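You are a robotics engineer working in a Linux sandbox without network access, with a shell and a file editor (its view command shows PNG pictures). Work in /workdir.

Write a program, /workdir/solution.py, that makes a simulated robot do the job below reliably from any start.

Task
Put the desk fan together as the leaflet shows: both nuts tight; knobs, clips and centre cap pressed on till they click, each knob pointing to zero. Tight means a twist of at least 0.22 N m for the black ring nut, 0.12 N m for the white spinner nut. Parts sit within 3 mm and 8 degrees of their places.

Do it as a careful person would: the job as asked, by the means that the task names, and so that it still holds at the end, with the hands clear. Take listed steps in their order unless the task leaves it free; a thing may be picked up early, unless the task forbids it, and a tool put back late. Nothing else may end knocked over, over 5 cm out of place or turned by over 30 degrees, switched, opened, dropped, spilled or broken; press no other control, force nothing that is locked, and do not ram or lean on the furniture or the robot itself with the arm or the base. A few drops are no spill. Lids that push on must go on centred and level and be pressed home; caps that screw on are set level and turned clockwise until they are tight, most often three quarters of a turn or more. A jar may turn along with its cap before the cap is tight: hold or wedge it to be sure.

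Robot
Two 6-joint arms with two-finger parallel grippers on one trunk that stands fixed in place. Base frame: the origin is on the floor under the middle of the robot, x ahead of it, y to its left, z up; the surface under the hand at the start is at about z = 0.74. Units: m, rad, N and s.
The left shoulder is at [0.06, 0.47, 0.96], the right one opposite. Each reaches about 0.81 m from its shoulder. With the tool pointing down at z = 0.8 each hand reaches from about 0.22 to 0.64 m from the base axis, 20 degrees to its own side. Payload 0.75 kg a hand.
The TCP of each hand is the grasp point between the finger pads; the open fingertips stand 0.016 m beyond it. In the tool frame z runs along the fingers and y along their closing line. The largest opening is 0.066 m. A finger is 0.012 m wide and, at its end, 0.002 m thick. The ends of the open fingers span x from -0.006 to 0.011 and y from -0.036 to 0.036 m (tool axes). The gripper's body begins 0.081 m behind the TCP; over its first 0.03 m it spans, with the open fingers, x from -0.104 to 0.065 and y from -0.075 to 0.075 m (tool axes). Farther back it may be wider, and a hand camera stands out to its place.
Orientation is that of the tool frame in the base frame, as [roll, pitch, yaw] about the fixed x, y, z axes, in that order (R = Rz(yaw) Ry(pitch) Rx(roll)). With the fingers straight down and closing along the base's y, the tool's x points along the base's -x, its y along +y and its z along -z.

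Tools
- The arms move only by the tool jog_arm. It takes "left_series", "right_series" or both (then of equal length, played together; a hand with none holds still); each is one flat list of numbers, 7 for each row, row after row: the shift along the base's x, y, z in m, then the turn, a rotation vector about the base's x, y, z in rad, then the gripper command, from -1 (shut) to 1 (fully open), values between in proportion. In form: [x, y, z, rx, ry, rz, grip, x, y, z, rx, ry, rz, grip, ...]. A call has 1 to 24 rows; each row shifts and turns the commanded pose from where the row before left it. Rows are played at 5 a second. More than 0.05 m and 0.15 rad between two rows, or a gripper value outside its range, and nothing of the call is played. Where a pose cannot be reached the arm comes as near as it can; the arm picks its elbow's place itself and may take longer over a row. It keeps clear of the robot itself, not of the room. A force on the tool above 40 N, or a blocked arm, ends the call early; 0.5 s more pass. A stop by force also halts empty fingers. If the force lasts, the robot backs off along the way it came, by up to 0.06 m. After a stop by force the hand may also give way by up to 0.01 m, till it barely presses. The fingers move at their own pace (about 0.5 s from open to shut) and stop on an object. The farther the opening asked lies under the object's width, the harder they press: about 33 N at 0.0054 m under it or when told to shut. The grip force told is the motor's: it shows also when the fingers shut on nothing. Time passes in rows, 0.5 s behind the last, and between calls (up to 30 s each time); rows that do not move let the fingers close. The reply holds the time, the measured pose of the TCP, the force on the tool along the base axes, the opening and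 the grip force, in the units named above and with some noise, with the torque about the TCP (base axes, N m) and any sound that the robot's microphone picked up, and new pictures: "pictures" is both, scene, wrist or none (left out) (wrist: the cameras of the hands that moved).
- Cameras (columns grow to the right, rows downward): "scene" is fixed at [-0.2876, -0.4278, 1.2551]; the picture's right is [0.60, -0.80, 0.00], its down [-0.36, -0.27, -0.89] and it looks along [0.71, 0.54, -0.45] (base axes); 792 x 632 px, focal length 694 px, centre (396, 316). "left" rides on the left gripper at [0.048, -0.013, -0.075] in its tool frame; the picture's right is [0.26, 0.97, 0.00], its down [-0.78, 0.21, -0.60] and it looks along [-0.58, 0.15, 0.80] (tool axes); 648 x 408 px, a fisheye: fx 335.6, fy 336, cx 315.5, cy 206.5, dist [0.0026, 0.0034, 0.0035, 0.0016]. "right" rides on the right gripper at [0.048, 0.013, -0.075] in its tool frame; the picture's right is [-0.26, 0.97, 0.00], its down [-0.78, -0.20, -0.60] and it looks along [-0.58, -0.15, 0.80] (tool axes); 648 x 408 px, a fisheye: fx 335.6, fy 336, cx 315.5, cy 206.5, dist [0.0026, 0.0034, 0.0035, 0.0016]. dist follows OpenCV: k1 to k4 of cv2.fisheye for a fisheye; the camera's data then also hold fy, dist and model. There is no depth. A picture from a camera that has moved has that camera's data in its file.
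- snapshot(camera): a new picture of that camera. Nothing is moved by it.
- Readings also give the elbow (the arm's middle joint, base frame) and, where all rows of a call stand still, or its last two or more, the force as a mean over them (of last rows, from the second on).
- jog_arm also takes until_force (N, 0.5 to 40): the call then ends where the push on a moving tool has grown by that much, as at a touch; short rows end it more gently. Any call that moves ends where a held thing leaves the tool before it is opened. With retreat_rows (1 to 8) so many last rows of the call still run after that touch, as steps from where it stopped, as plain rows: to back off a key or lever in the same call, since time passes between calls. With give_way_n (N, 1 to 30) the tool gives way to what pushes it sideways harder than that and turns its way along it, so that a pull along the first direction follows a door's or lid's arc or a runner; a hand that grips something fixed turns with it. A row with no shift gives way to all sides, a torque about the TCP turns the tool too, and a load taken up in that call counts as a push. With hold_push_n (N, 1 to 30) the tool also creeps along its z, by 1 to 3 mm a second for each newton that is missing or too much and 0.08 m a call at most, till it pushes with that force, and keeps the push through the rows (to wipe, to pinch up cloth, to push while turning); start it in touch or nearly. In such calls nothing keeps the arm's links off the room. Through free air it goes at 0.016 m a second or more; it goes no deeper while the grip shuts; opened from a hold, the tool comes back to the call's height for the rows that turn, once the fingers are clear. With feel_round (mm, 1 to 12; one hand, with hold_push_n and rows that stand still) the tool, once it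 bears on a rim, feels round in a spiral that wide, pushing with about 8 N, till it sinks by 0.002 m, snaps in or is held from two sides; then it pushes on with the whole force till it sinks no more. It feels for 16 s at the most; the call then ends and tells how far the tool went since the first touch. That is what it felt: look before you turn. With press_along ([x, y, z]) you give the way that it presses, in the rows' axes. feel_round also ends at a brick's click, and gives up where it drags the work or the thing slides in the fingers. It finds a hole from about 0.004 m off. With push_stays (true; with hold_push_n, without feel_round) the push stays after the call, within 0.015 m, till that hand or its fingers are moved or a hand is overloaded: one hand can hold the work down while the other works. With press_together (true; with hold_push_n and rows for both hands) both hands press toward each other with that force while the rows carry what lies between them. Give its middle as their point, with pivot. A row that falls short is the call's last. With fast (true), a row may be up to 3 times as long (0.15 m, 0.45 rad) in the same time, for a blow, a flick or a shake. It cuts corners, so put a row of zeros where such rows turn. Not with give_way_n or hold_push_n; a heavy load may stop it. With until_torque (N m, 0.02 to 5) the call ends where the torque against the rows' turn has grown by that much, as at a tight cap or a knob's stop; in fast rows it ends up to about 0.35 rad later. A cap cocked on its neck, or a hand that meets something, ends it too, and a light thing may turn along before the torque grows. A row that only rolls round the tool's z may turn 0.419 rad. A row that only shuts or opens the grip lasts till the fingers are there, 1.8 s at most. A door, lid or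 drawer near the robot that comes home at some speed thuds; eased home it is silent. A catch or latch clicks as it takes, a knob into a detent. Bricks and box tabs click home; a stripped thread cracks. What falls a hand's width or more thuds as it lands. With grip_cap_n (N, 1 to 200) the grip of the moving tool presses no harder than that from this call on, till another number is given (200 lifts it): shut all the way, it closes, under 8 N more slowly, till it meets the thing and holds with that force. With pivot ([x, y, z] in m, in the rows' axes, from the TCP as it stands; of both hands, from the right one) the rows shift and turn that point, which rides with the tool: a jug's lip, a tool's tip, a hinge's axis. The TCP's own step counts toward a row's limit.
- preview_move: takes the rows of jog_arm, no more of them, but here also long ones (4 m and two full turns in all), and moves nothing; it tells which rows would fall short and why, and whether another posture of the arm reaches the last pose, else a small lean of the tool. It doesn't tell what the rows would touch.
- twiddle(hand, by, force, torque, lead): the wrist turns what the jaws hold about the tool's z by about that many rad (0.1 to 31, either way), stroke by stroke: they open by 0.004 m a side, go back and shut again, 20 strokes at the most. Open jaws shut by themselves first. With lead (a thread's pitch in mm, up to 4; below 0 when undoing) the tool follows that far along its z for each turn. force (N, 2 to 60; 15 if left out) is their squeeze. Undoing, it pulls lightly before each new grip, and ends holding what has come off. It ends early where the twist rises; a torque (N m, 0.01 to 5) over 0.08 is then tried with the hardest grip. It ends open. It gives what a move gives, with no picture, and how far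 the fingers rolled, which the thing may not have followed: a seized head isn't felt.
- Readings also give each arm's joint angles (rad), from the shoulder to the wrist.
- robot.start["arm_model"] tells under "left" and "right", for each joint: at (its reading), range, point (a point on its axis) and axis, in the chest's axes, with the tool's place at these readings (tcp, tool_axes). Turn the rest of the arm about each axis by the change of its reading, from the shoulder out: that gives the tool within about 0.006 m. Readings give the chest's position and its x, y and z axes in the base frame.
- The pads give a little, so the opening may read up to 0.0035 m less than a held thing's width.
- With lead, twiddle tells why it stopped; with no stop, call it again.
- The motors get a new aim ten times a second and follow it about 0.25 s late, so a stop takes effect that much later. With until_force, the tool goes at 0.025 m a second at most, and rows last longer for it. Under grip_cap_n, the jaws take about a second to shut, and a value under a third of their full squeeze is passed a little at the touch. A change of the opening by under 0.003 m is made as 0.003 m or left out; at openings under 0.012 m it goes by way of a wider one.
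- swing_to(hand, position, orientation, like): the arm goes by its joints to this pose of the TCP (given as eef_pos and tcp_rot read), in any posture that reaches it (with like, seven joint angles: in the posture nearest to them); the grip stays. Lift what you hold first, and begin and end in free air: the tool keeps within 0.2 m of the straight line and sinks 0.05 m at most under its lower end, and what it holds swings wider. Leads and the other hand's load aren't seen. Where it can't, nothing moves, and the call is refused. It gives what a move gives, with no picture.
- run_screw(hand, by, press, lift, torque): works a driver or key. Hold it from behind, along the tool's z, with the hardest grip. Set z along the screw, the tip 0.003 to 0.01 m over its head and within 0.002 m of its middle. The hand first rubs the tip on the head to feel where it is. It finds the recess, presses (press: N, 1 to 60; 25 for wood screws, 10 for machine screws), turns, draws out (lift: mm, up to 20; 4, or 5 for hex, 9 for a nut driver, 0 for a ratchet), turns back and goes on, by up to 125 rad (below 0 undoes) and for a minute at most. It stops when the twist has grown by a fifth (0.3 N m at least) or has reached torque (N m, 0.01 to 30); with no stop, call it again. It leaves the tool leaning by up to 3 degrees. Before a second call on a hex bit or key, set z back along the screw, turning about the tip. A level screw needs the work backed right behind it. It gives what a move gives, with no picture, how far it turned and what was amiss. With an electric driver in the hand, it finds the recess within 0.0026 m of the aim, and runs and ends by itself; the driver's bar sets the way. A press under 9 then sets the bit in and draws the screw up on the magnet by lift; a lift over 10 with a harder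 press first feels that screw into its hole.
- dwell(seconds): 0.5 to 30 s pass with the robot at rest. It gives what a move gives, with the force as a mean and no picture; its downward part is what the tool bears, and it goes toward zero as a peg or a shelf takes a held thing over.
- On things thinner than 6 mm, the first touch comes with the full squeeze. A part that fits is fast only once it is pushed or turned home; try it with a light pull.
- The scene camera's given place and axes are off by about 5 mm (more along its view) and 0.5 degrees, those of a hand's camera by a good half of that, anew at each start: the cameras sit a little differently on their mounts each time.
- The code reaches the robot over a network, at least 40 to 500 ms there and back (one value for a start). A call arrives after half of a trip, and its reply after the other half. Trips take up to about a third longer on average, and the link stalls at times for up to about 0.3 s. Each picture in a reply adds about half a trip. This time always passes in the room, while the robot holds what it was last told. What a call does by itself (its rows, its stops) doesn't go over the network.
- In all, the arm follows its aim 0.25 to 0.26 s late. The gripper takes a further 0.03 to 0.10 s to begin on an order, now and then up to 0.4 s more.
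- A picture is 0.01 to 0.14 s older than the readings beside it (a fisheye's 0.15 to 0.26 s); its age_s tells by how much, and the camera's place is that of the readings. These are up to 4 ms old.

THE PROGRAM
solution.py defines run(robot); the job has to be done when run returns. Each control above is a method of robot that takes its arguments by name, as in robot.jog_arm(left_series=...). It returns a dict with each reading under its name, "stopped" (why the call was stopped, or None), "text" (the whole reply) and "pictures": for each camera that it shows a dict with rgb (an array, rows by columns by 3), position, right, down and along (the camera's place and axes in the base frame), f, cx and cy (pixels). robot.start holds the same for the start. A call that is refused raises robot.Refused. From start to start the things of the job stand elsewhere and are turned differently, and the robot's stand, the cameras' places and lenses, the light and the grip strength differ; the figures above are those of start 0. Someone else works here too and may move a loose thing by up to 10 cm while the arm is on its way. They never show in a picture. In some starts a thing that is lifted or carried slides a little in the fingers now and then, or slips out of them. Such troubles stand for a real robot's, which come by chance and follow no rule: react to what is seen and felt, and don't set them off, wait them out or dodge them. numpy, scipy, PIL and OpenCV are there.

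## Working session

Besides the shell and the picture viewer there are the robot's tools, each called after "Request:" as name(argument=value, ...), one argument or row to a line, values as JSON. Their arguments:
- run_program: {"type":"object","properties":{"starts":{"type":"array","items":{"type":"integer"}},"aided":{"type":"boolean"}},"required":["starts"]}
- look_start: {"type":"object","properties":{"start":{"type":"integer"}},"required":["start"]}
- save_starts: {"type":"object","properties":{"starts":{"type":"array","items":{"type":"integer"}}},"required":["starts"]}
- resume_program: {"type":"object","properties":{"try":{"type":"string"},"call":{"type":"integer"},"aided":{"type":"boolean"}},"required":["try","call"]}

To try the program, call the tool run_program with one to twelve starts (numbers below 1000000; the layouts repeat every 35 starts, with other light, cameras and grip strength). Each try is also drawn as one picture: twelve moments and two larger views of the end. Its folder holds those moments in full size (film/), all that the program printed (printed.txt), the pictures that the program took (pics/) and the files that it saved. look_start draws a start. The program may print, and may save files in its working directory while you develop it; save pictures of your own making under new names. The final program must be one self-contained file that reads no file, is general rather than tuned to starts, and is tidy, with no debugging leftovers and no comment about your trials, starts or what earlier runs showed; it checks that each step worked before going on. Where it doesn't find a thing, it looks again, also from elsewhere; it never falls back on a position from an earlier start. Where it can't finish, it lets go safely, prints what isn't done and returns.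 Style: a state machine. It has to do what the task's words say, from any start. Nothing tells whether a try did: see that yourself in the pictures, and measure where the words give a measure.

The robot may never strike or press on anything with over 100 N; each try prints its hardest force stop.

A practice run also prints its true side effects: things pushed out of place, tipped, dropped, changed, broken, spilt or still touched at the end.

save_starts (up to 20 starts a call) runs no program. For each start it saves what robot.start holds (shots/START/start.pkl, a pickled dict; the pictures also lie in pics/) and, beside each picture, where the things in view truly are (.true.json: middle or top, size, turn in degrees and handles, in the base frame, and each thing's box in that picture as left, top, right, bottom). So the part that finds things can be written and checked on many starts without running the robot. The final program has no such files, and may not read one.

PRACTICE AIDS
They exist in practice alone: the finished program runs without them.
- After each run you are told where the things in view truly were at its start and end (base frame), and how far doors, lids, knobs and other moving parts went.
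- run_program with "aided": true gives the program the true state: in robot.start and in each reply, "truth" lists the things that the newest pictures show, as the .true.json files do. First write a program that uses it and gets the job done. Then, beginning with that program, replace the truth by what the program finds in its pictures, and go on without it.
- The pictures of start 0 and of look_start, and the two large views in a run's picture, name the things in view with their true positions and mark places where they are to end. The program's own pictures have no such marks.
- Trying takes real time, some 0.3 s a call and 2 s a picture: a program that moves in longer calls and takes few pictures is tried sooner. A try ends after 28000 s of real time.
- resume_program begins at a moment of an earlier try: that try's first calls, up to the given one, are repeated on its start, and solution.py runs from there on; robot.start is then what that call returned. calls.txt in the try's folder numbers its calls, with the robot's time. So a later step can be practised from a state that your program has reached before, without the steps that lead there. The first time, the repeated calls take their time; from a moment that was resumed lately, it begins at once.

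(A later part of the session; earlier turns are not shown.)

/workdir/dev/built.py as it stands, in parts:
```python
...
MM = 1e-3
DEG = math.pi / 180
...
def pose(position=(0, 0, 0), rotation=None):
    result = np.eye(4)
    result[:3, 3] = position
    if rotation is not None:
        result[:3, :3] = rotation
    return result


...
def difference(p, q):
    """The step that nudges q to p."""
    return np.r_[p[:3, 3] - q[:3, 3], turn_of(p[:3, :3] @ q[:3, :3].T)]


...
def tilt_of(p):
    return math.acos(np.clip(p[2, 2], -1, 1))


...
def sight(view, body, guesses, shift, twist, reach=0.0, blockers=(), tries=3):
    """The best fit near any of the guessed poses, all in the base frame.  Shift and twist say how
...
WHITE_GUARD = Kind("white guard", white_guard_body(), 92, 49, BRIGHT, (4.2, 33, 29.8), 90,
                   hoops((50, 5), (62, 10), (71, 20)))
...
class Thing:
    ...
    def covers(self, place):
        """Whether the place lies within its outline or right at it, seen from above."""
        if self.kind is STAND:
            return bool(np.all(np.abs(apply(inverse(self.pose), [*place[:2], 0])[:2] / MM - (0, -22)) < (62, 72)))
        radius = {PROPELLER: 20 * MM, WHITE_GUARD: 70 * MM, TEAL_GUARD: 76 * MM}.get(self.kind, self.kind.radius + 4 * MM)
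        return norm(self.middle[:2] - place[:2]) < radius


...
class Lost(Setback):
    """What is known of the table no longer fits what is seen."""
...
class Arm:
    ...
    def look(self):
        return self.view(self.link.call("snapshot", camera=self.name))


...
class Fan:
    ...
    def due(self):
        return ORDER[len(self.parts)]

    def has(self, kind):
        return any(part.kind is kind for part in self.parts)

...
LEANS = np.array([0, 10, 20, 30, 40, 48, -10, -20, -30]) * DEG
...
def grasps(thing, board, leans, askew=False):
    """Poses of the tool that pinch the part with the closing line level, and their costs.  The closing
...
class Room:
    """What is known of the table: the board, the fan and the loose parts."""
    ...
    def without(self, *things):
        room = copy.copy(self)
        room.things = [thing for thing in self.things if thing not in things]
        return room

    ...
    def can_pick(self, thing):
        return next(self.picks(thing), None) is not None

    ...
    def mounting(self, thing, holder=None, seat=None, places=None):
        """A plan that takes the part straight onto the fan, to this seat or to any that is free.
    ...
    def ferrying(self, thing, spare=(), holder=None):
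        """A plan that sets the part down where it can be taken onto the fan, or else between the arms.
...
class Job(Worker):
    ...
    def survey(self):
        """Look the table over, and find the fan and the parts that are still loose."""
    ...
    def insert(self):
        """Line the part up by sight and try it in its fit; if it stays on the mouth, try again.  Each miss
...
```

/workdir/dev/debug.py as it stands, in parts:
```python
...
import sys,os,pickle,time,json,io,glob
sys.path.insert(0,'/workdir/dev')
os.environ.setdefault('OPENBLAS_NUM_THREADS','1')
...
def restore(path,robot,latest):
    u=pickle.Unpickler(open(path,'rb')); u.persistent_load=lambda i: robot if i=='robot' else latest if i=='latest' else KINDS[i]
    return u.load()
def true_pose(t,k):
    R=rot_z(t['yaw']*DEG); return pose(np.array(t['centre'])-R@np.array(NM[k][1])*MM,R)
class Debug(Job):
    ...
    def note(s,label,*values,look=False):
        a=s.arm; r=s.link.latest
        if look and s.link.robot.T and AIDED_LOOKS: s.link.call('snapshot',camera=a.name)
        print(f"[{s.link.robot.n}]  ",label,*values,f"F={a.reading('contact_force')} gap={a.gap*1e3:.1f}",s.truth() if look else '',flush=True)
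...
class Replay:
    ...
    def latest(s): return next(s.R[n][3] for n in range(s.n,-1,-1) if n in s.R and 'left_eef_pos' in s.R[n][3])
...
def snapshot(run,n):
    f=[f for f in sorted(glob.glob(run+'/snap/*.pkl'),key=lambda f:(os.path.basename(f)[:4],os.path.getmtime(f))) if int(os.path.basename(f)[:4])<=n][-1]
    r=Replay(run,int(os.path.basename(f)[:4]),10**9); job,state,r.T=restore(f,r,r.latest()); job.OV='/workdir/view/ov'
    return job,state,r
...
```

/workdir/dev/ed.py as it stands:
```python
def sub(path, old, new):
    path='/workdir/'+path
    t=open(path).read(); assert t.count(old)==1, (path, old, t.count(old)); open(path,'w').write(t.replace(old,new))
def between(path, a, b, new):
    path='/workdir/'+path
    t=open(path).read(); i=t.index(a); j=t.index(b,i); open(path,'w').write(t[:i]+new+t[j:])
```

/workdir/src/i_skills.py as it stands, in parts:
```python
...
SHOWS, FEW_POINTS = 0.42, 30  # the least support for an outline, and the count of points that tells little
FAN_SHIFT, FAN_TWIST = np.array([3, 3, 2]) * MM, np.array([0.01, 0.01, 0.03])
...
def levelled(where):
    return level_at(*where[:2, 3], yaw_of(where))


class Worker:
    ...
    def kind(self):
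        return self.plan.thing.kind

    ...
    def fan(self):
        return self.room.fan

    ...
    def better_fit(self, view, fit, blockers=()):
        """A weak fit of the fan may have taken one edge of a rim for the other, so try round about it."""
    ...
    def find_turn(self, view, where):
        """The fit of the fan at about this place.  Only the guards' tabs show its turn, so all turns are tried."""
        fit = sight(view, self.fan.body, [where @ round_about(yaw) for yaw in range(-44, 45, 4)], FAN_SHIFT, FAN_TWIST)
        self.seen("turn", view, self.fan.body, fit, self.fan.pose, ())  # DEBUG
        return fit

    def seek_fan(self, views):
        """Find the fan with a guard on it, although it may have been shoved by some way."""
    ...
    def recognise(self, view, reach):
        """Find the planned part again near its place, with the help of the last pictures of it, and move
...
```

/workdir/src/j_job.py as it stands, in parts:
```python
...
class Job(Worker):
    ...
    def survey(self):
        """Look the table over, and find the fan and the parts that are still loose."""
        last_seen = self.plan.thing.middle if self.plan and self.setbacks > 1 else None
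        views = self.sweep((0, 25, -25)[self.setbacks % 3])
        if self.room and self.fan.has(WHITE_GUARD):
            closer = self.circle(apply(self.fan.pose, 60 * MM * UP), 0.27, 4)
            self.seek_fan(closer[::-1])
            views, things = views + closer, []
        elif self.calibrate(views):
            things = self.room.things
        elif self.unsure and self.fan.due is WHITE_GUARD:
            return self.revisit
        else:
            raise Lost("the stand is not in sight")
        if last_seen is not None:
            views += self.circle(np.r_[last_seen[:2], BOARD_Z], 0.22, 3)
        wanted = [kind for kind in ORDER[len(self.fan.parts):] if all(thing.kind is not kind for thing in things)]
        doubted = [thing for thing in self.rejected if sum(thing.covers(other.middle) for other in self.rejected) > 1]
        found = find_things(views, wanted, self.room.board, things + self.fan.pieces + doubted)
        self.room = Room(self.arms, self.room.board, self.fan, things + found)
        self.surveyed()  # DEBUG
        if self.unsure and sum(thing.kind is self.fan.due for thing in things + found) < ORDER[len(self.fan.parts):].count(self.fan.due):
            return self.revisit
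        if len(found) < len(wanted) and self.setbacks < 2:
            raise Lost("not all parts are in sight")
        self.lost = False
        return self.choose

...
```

View /workdir/view/c.jpg

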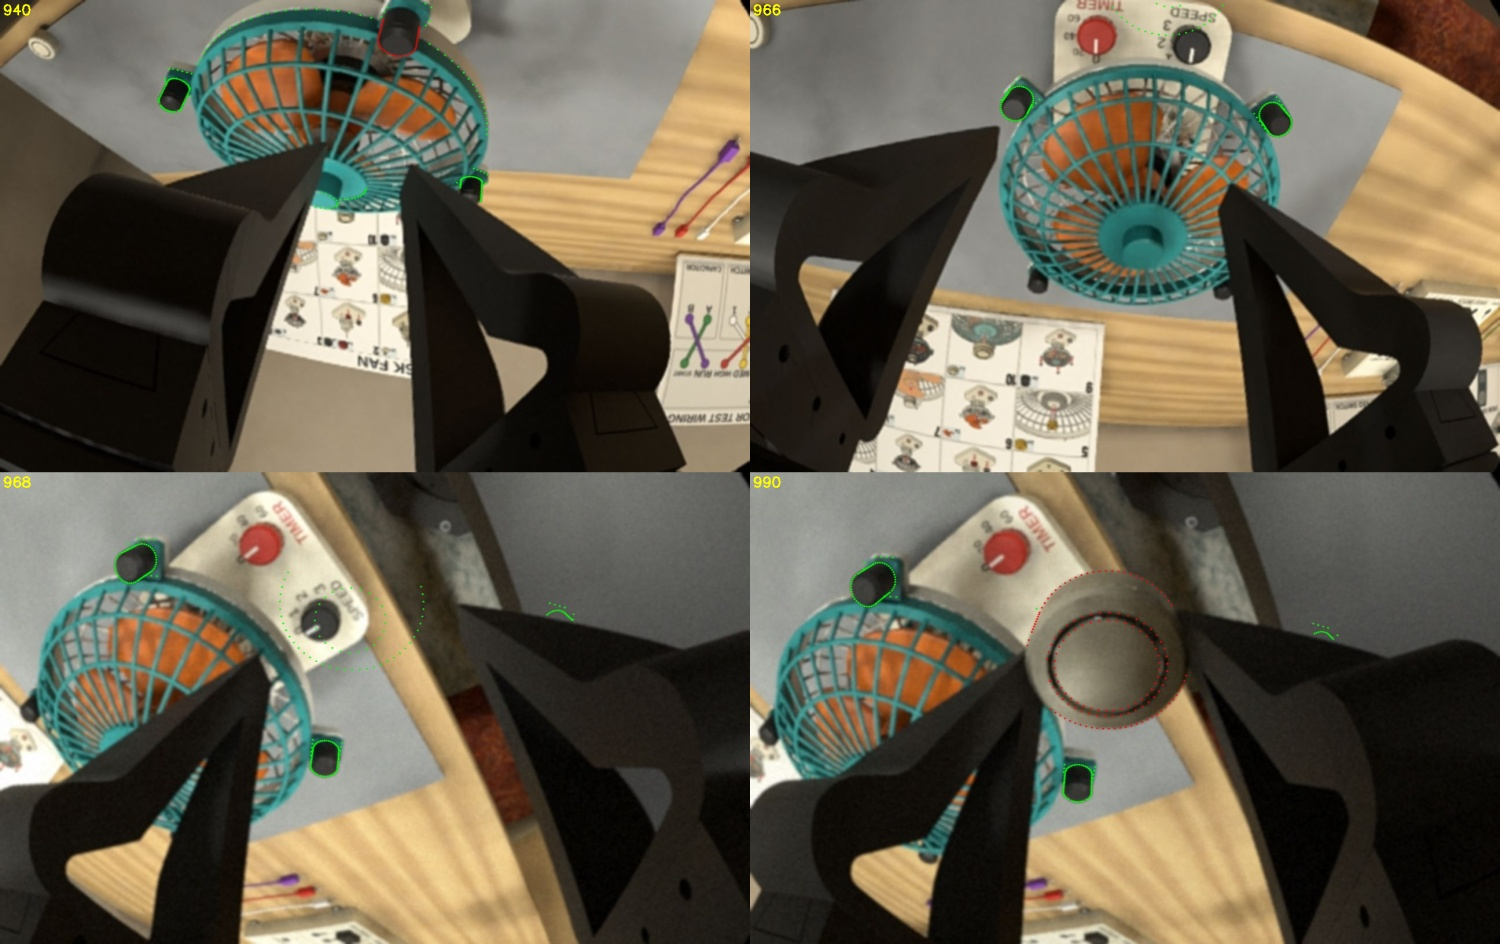

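```bash
cd /workdir; python - <<'EOF'
import sys; sys.path.insert(0,'dev')
from ed import *
between('src/i_skills.py','    def seek_fan(self, views):','    def recognise(','''    def seek_fan(self, views):
        """Find the fan with a guard on it, although it may have been shoved by some way.  Each picture
        proposes a pose, and the one holds that they all bear out best."""
        steps, body, options = np.linspace(-0.08, 0.08, 5), self.fan.body, []
        guesses = [pose((x, y, 0)) @ levelled(self.fan.pose) for x in steps for y in steps]
        for view in views:
            rough = sight(view, body, guesses, (20 * MM, 20 * MM, 2 * MM), FAN_TWIST, 25 * MM, tries=12)
            where = self.find_turn(view, levelled(self.better_fit(view, rough).pose)).pose
            options.append([sight(other, body, [where], FAN_SHIFT, FAN_TWIST, 8 * MM) for other in views])
        fits = max(options, key=lambda fits: sum(fit.merit for fit in fits), default=[])
        self.note("sought", [round(sum(f.merit for f in fits)) for fits in options], [round(f.support, 2) for f in fits])  # DEBUG
        if sum(fit.support > SHOWS and fit.count > 100 for fit in fits) < max(len(views) / 2, 1):
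            raise Lost("the fan is not in sight")
        self.fan.pose = max(fits, key=lambda fit: fit.merit).pose

''')
EOF
python dev/build.py lib
cat > dev/t_seek.py <<'EOF'
"""replay all surveys with a guard on, as far as seek_fan"""
import sys,glob,io,contextlib; sys.path.insert(0,'/workdir/dev')
from debug import *
import built
class Done(BaseException): pass
def spy(s,views):
    t=time.process_time(); before=s.fan.pose
    try: Job.seek_fan(s,views); ok=True
    except Lost: ok=False
    T=s.link.robot.T; S=true_pose(T['stand'][0],'stand') if 'stand' in T else s.fan.pose
    d=difference(s.fan.pose,S)*U; raise Done(f"{ok} parts {len(s.fan.parts)} was off {(difference(before,S)*U)[[0,1,5]]} now {d[[0,1,2,5]]} cpu {time.process_time()-t:.0f}")
Debug.seek_fan=spy; Debug.seen=lambda *a:None
k=0
for f in sorted(sum((glob.glob(f'/workdir/runs/{r}_*/snap/*_survey.pkl') for r in sys.argv[2:]),[])):
    run=f[:f.index('/snap')]; n=int(os.path.basename(f)[:4])
    if n<200: continue
    k+=1
    if k%2!=int(sys.argv[1]): continue
    try: job,state,r=snapshot(run,n)
    except Exception as e: continue
    if state!='survey' or not job.fan.has(WHITE_GUARD): continue
    b=io.StringIO()
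    try:
        with contextlib.redirect_stdout(b): job.survey()
    except Done as e: print(run[-12:],n,e,*[l.split('sought')[1].split('F=')[0] for l in b.getvalue().split('\n') if 'sought' in l],flush=True)
    except Replay.End as e: print(run[-12:],n,e)
EOF
(python dev/t_seek.py 0 057 048 047 > /tmp/s0.txt 2>&1 &) ; timeout 560 python dev/t_seek.py 1 057 048 047 > /tmp/s1.txt 2>&1; sleep 5; cat /tmp/s0.txt /tmp/s1.txt | sort | cut -c1-210
```

```text
047_start121 590 True parts 9 was off [-1.1  2.7  0.1] now [-0.6  0.4 -1.2  0.2] cpu 19  [774, 782, 780, 774, 779, 781, 779, 774] [0.72, 0.78, 0.6, 0.76, 0.71, 0.77, 0.77, 0.78] 
047_start135 587 True parts 9 was off [0.6 2.9 0.7] now [ 4.5  1.5 -0.6  0.3] cpu 19  [732, 730, 727, 726, 729, 718, 728, 726] [0.7, 0.81, 0.65, 0.73, 0.6, 0.64, 0.7, 0.72] 
047_start135 617 True parts 9 was off [1.6 2.7 0.1] now [ 3.6  0.5 -0.1 -0.1] cpu 20  [710, 709, 707, 706, 706, 704, 706, 707] [0.69, 0.83, 0.64, 0.74, 0.62, 0.64, 0.68, 0.68] 
048_start123 425 True parts 5 was off [2.  3.1 0.5] now [ 4.7  3.5 -0.9 -0.1] cpu 34  [1992, 1994, 1996, 1991, 1991, 1994, 1996, 1992] [0.7, 0.71, 0.71, 0.7, 0.62, 0.65, 0.66, 0.66] 
057_start129 851 True parts 8 was off [-0.8  1.3  1.3] now [ 2.2 -0.8 -0.4  1.3] cpu 17  [688, 690, 689, 689, 688, 690, 689, 688] [0.74, 0.74, 0.72, 0.72, 0.75, 0.73, 0.78, 0.78] 
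057_start131 788 True parts 8 was off [-3.8  1.2 -0.3] now [ 0.3 -1.5 -2.3 -0.8] cpu 17  [719, 723, 722, 718, 716, 720, 721, 715] [0.75, 0.77, 0.73, 0.74, 0.75, 0.75, 0.77, 0.78] 
057_start131 946 True parts 12 was off [-2.1 -1.6 -1. ] now [-0.9 -1.  -2.  -0.8] cpu 26  [1154, 1152, 1152, 1156, 1154, 1156, 1156, 1156] [0.76, 0.79, 0.7, 0.76, 0.72, 0.76, 0.77, 0.78] 
057_start132 535 True parts 6 was off [-3.1 -0.6 -4.4] now [-0.4  3.2 -0.3  1.7] cpu 38  [1176, 1171, 1176, 1178, 1176, 1176, 1175, 1178] [0.62, 0.63, 0.63, 0.59, 0.62, 0.62, 0.64, 0.66] 
057_start132 563 True parts 6 was off [-1.  -0.3  4.5] now [-2.4  1.  -0.7  1.7] cpu 38  [1153, 1150, 1151, 1153, 1152, 1151, 1151, 1153] [0.61, 0.65, 0.61, 0.64, 0.59, 0.63, 0.63, 0.6] 
057_start133 1020 True parts 10 was off [0.6 6.7 1.4] now [ 5.1  0.9 -3.4  1. ] cpu 23  [725, 707, 715, 727, 453, 752, 731, 642] [0.69, 0.72, 0.73, 0.62, 0.69, 0.6, 0.67, 0.7] 
057_start133 551 True parts 6 was off [-1.3  2.4  1.3] now [-1.3  3.5  0.2  1.3] cpu 36  [1352, 1352, 1450, 1450, 975, 1451, 1448, 1268] [0.76, 0.72, 0.72, 0.76, 0.63, 0.63, 0.67, 0.75] 
057_start133 782 True parts 9 was off [-1.2  2.4  0.7] now [-0.1  3.4 -0.4  0.8] cpu 21  [742, 740, 746, 741, 313, 764, 764, 643] [0.76, 0.75, 0.73, 0.65, 0.71, 0.67, 0.72, 0.74] 
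057_start133 873 True parts 10 was off [-3.5  3.2  0.6] now [-0.8  4.  -0.4  0.7] cpu 23  [842, 843, 840, 866, 526, 866, 865, 748] [0.78, 0.77, 0.73, 0.68, 0.7, 0.7, 0.74, 0.73] 
057_start133 933 True parts 10 was off [-119.4   -5.7    0.9] now [ 4.7 -3.2 -2.6  0.4] cpu 24  [-139, -66, -137, -12, -64, 656, 70, -59] [0.76, 0.74, 0.87, 0.8, 0.46, 0.75, 0.67, 0.74] 
057_start136 1029 True parts 9 was off [-2.9 -8.4 -1.2] now [-6.8 -6.3  0.8 -1.3] cpu 19  [818, 741, 733, 740, 697, 819, 822, 739] [0.76, 0.8, 0.68, 0.76, 0.59, 0.68, 0.76, 0.77] 
057_start136 1167 True parts 11 was off [-3.8 -8.  -1.5] now [-7.8 -5.5  1.1 -1.7] cpu 25  [949, 856, 848, 863, 946, 949, 947, 869] [0.74, 0.79, 0.68, 0.72, 0.56, 0.68, 0.7, 0.74] 
057_start136 1254 True parts 12 was off [-2.9 -1.  -1.7] now [-5.  -6.3 -0.7 -0.7] cpu 28  [1030, 1029, 910, 913, 888, 1031, 1032, 946] [0.73, 0.75, 0.67, 0.69, 0.65, 0.69, 0.68, 0.69] 
057_start136 1284 True parts 12 was off [-3.9 -7.4 -0.6] now [-8.  -5.2  1.  -0.8] cpu 28  [1025, 1032, 949, 950, 1026, 1029, 1028, 942] [0.73, 0.79, 0.68, 0.69, 0.59, 0.69, 0.69, 0.7] 
057_start136 1318 True parts 12 was off [-4.6 -6.2 -0.6] now [-4.7 -6.2 -0.6 -0.7] cpu 28  [1037, 1040, 960, 958, 1035, 1039, 1040, 955] [0.74, 0.78, 0.68, 0.7, 0.58, 0.68, 0.68, 0.72] 
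057_start136 1352 True parts 12 was off [-4.7 -6.3 -0.7] now [-5.1 -6.6 -0.5 -0.8] cpu 27  [1035, 1051, 970, 941, 1046, 1051, 1050, 966] [0.73, 0.79, 0.7, 0.71, 0.59, 0.69, 0.66, 0.72] 
057_start136 1397 True parts 12 was off [-3.2  0.5 -1.6] now [-5.  -5.9 -0.7 -0.7] cpu 27  [1049, 927, 933, 930, 1047, 1047, 1049, 933] [0.74, 0.77, 0.67, 0.67, 0.63, 0.69, 0.65, 0.73] 
057_start136 1431 True parts 12 was off [-0.5  3.  -0.8] now [-5.2 -5.8 -1.2 -0.7] cpu 28  [1031, 917, 917, 916, 977, 1032, 1032, 916] [0.72, 0.76, 0.64, 0.68, 0.66, 0.68, 0.69, 0.72] 
057_start136 1464 True parts 12 was off [-0.5  3.7 -0.7] now [-4.7 -5.9 -1.  -0.6] cpu 28  [1033, 912, 912, 916, 975, 1037, 1034, 1031] [0.72, 0.76, 0.65, 0.68, 0.66, 0.69, 0.67, 0.73] 
057_start136 1497 True parts 12 was off [-0.7  4.5 -0.6] now [-5.  -6.1 -0.8 -0.6] cpu 26  [908, 909, 909, 907, 850, 1037, 1036, 912] [0.73, 0.77, 0.65, 0.67, 0.67, 0.69, 0.65, 0.73] 
057_start136 351 True parts 4 was off [-5.2 -5.8 -0.9] now [-4.  -7.2 -0.6 -1.1] cpu 29  [1965, 1961, 1960, 1724, 1733, 1964, 1965, 1712] [0.75, 0.74, 0.75, 0.75, 0.67, 0.65, 0.71, 0.69] 
057_start136 596 True parts 7 was off [-4.9 -7.4 -0.9] now [-5.9 -5.8 -0.  -1.4] cpu 41  [167, 480, 528, 523, 401, 7, 462, 574] [0.4, 0.55, 0.56, 0.52, 0.36, 0.49, 0.4, 0.44] 
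057_start136 625 True parts 7 was off [-4.1 -6.3 -0.1] now [-5.6 -5.4  0.1 -1.7] cpu 40  [507, 538, 504, 456, 399, 375, 470, 492] [0.41, 0.56, 0.56, 0.51, 0.33, 0.44, 0.39, 0.43] 
057_start136 655 False parts 7 was off [  17.8 -110.4   28.6] now [  17.8 -110.4    3.2   28.6] cpu 41  [-128, 43, 55, -102, 71, 55, 383, 89] [0.4, 0.5, 0.39, 0.36, 0.41, 0.47, 0.5, 0.4] 
057_start136 684 True parts 7 was off [-6.8 -7.6 15.1] now [-6.  -5.8  0.1 -1.6] cpu 41  [462, 542, 528, 538, 380, 36, 124, 92] [0.42, 0.57, 0.56, 0.53, 0.36, 0.44, 0.36, 0.41] 
057_start136 714 False parts 7 was off [  18.4 -110.1  -30.8] now [  18.4 -110.1    4.1  -30.8] cpu 41  [-100, 55, 31, -73, 308, 298, -20, 39] [0.41, 0.45, 0.42, 0.36, 0.42, 0.46, 0.42, 0.27] 
057_start136 743 True parts 7 was off [  8.1  -0.  -23.4] now [-4.3 -5.2  0.4 -4.9] cpu 42  [30, 487, 510, 515, 529, 177, 19, 18] [0.37, 0.56, 0.53, 0.53, 0.35, 0.47, 0.39, 0.41] 
057_start136 929 True parts 9 was off [ 8.2  9.2 -1.1] now [-3.8 -6.8 -1.2 -1.2] cpu 21  [716, 656, 661, 715, 572, 770, 779, 12] [0.78, 0.77, 0.62, 0.75, 0.68, 0.66, 0.69, 0.79] 
057_start136 966 True parts 9 was off [-4.  -6.9 -1.2] now [-7.4 -6.   1.  -1.3] cpu 20  [813, 740, 729, 733, 558, 809, 812, 733] [0.77, 0.8, 0.65, 0.75, 0.58, 0.7, 0.75, 0.77] 
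057_start138 1119 True parts 9 was off [3.6 5.7 2.2] now [ 8.1  4.6 -1.   1.5] cpu 17  [624, 624, 618, 624, 519, 623, 580] [0.74, 0.71, 0.76, 0.61, 0.7, 0.74, 0.67] 
057_start138 1172 True parts 9 was off [10.2  6.3  1.8] now [ 7.8  4.6 -0.8  1.5] cpu 16  [602, 575, 595, 601, 516, 601, 600] [0.74, 0.73, 0.71, 0.64, 0.66, 0.71, 0.63] 
057_start138 1207 True parts 9 was off [8.4 4.8 1.6] now [ 8.1  4.4 -0.9  1.6] cpu 17  [606, 582, 604, 605, 516, 606, 604] [0.73, 0.72, 0.74, 0.66, 0.68, 0.7, 0.64] 
057_start138 1275 True parts 9 was off [8.5 4.7 1.6] now [ 7.2  4.5 -1.   1.6] cpu 17  [621, 598, 617, 619, 504, 624, 613] [0.75, 0.72, 0.75, 0.66, 0.71, 0.71, 0.68] 
057_start138 663 True parts 8 was off [1.9 3.7 2.8] now [ 6.2  4.1 -0.9  1.9] cpu 15  [513, 514, 514, 514, 491, 514, 515] [0.71, 0.72, 0.74, 0.64, 0.67, 0.7, 0.69] 
057_start138 723 True parts 8 was off [8.3 5.2 2.1] now [ 7.2  4.8 -0.9  2.5] cpu 15  [506, 504, 495, 505, 479, 509, 505] [0.7, 0.74, 0.7, 0.66, 0.67, 0.67, 0.65] 
057_start138 757 True parts 8 was off [7.1 4.3 2.8] now [ 6.6  4.7 -0.8  2.5] cpu 15  [513, 482, 509, 514, 452, 512, 483] [0.72, 0.71, 0.7, 0.66, 0.67, 0.72, 0.64] 
057_start138 791 True parts 8 was off [7.2 4.3 2.8] now [ 6.8  4.6 -0.9  2.6] cpu 15  [519, 482, 513, 517, 440, 515, 517] [0.72, 0.76, 0.71, 0.66, 0.65, 0.73, 0.64] 
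```

```bash
cd /workdir; pkill -f t_seek; python - <<'EOF'
import sys; sys.path.insert(0,'dev')
from ed import *
sub('src/i_skills.py','''        if sum(fit.support > SHOWS and fit.count > 100 for fit in fits) < max(len(views) / 2, 1):
''','''        if sum(fit.merit for fit in fits) < 0.08 * max(sum(fit.count for fit in fits), 1000):
''')
EOF
python dev/build.py lib
cat > /tmp/m.py <<'EOF'
import sys; sys.path.insert(0,'/workdir/dev')
from debug import *
for run,n in (('runs/057_start142',940),('runs/057_start141',693),('runs/057_start133',548)):
    f=f'{run}/snap/{n:04d}_choose.pkl'
    r=Replay(run,n,10**9); job,state,r.T=restore(f,r,r.latest()); room=job.room
    print(run,job.fan.due.name,job.fan.pose[:3,3]*1e3,[(t.kind.name,t.middle*1e3,round(tilt_of(t.pose)/DEG)) for t in room.things])
    for t in room.things:
        if t.kind is job.fan.due: print(room.can_pick(t),room.mounting(t),room.ferrying(t), len(grasps(t,room.board,LEANS)[0]))
EOF
python /tmp/m.py; sed -n 468,490p runs/057_start141/log.txt | cut -c1-220; grep -n "things" runs/057_start142/log.txt | cut -c1-250
```

```text
runs/057_start142 centre cap [356.4  -1.5 749.6] []
runs/057_start141 clip [358.2   1.2 747.3] [('centre cap', array([ 578.1, -393.4,  755. ]), 0)]
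runs/057_start133 spinner nut [345.7  -0.4 747.9] [('teal guard', array([ 526.6, -196.4,  770. ]), 0), ('centre cap', array([ 346.7, -214.6,  754.7]), 0), ('clip', array([564.1,  87.5, 753.8]), 0), ('clip', array([299.6, 136.3, 754.4]), 0), ('clip', array([ 377.5, -379.3,  754.1]), 0), ('clip', array([542.4, -25.1, 754.1]), 0)]
[633]   on fan sup 0.68/41 d [ 0.4  0.1 -0.5  0.1  0.3 -0. ]  TRUE-seat [-0.4 -1.  -0.3] yaw 0 tilt 0
[633] == choose t=1581 cpu=156
   PLAN clip right at [641.5 -72.6] lean 48 cost 2.6 FERRY [568.  40.]
[634] == approach t=1590 cpu=161
[635]   loose sup 0.95/62 d [ 4.1  1.7 -2.3 -0.1 -0.1 -0. ] at [645.6 -70.9 737.6] yaw -0 tilt 0 TRUE [640. -81. 746.] yaw 147.0 tilt 0
[636]   loose sup 0.14/62 d [-4.3  4.   0.7  0.   0.1  0. ] at [641.3 -67.  738.3] yaw -0 tilt 0 TRUE [ 680. -170.  746.] yaw 145.0 tilt 0
Setback in step 'approach': the clip is not where it was
[636] == recover t=1599 cpu=161
[639] == survey t=1604 cpu=161
[664]   turn sup 0.50/167 d [ 119.4 -119.6   -0.6   -0.2   -0.2   -2.6]  
[664]   turn sup 0.80/256 d [ 0.5 -0.4 -0.6  0.   0.3 -0.2]  
   stand [357.    2.1] -90 things cen(578,-394) 12
Setback in step 'survey': not all parts are in sight
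[664] == recover t=1693 cpu=188
[666] == survey t=1721 cpu=188
[689]   turn sup 0.47/168 d [ 120.5 -119.9   -1.8   -0.2   -0.4   -2.6]  
[689]   turn sup 0.80/260 d [ 1.2 -0.8 -0.2 -0.2 -0.2 -0.1]  
   stand [358.2   1.2] -90 things cen(578,-393) 12
[693] == choose t=1830 cpu=200
Setback in step 'choose': there is no way to get the clip to its place
[693] == recover t=1830 cpu=200
[696] == survey t=1843 cpu=200
[720]   turn sup 0.79/343 d [-2.7  3.3  0.5  0.1  0.6  0.4]  
4:   stand [ 503.7 -149.6] -90 things whi(544,26) tea(557,-320) pro(621,240)/11 rin(308,199) cen(285,-366) spe(303,-274) tim(377,38) spi(434,176) spa(276,48) cli(287,-172) cli(277,-15) cli(457,-293) cli(307,-546) 13
65:   stand [354.5  -2.9] -86 things whi(544,25) tea(557,-322) pro(623,244)/10 rin(309,198) cen(285,-367) spe(304,-281) tim(377,160) spi(434,175) spa(307,135) cli(423,111) cli(458,-294) cli(378,-327) cli(308,-547) 13
499:   stand [357.9   0.3] -84 things cli(376,-323) cli(423,111) cli(376,-174)/89 cli(307,-547) 12
644:   stand [239.4 -13.7] -84 things cen(285,-368) 13
693:   stand [357.   -1.5] -84 things cen(349,-147) 13
```

```bash
cd /workdir; python - <<'EOF'
import sys; sys.path.insert(0,'dev')
from ed import *
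sub('src/j_job.py','''        """Look the table over, and find the fan and the parts that are still loose."""
        last_seen = self.plan.thing.middle if self.plan and self.setbacks > 1 else None
''','''        """Look the table over, and find the fan and the parts that are still loose.  A part that was seen
        before and has not been handled since is taken to lie there still, until a closer look."""
        last_seen = self.plan.thing.middle if self.plan and self.setbacks > 1 else None
        untouched = self.room.without(*self.rejected, *(plan.thing for plan in self.shunned)).things if self.room else []
''')
sub('src/j_job.py','''        self.room = Room(self.arms, self.room.board, self.fan, things + found)
''','''        for thing in untouched:
            alike = [other for other in found if other.kind is thing.kind]
            if len(alike) < wanted.count(thing.kind) and not any(other.covers(thing.middle) for other in found):
                found.append(thing)
        self.room = Room(self.arms, self.room.board, self.fan, things + found)
''')
EOF
python dev/build.py dev; sed -n '/^def find_things/,/^def find_landmarks/p' src/g_finding.py
```

```text
def find_things(views, kinds, board, known=()):
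    """The parts of these kinds that the pictures show besides those that are known.  Larger ones
    are sought first, since a piece of one may look like a smaller one."""
    things, maps = [], likelihoods(views, kinds, board)
    find_things.options = []  # DEBUG
    for kind in sorted(maps, key=lambda kind: -kind.radius):
        others = [*known, *things]
        blockers = [(thing.kind.body, thing.pose) for thing in others if not thing.kind.small]
        options = []
        for place, score in peaks(maps[kind] * board.near(MAP), min(2 * kind.radius, 50 * MM), 20):
            if score < 0.3 * kind.small or sum(support > 0.72 for support, _ in options) >= kinds.count(kind):
                break
            showing = best_views(views, kind, place, others)[:3]
            if showing and not any(thing.covers(place) for thing in others):
                agreed, fit = examine(showing, kind, place, board, 7 * MM if kind.small else 30 * MM, blockers)
                thing, support = Thing(kind, fit.pose), (fit.support + agreed) / 2
                options.append((support * (0.5 + 0.6 * score) * colour_fits(showing, thing, board) if kind.small else support, thing))
                find_things.options.append((thing, options[-1][0], score))  # DEBUG
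        options.sort(key=lambda option: -option[0])
        things += [thing for support, thing in options[:kinds.count(kind)] if support > 0.5]
    return things


def level_at(x, y, yaw):
    return pose([x, y, BOARD_Z], rot_z(yaw))


def find_landmarks(views, board):
```

```bash
cd /workdir; python - <<'EOF'
import sys; sys.path.insert(0,'dev')
from ed import *
sub('src/j_job.py','for thing in untouched:','for thing in untouched + doubted:')
sub('src/j_job.py','''A part that was seen
        before and has not been handled since is taken to lie there still, until a closer look."""''','''One that does not
        show now is taken to lie where it showed before, until a closer look, unless it has been handled."""''')
EOF
python dev/build.py dev; rm -rf /tmp/src_060; cp -r src /tmp/src_060
```

```text
(no output)
```

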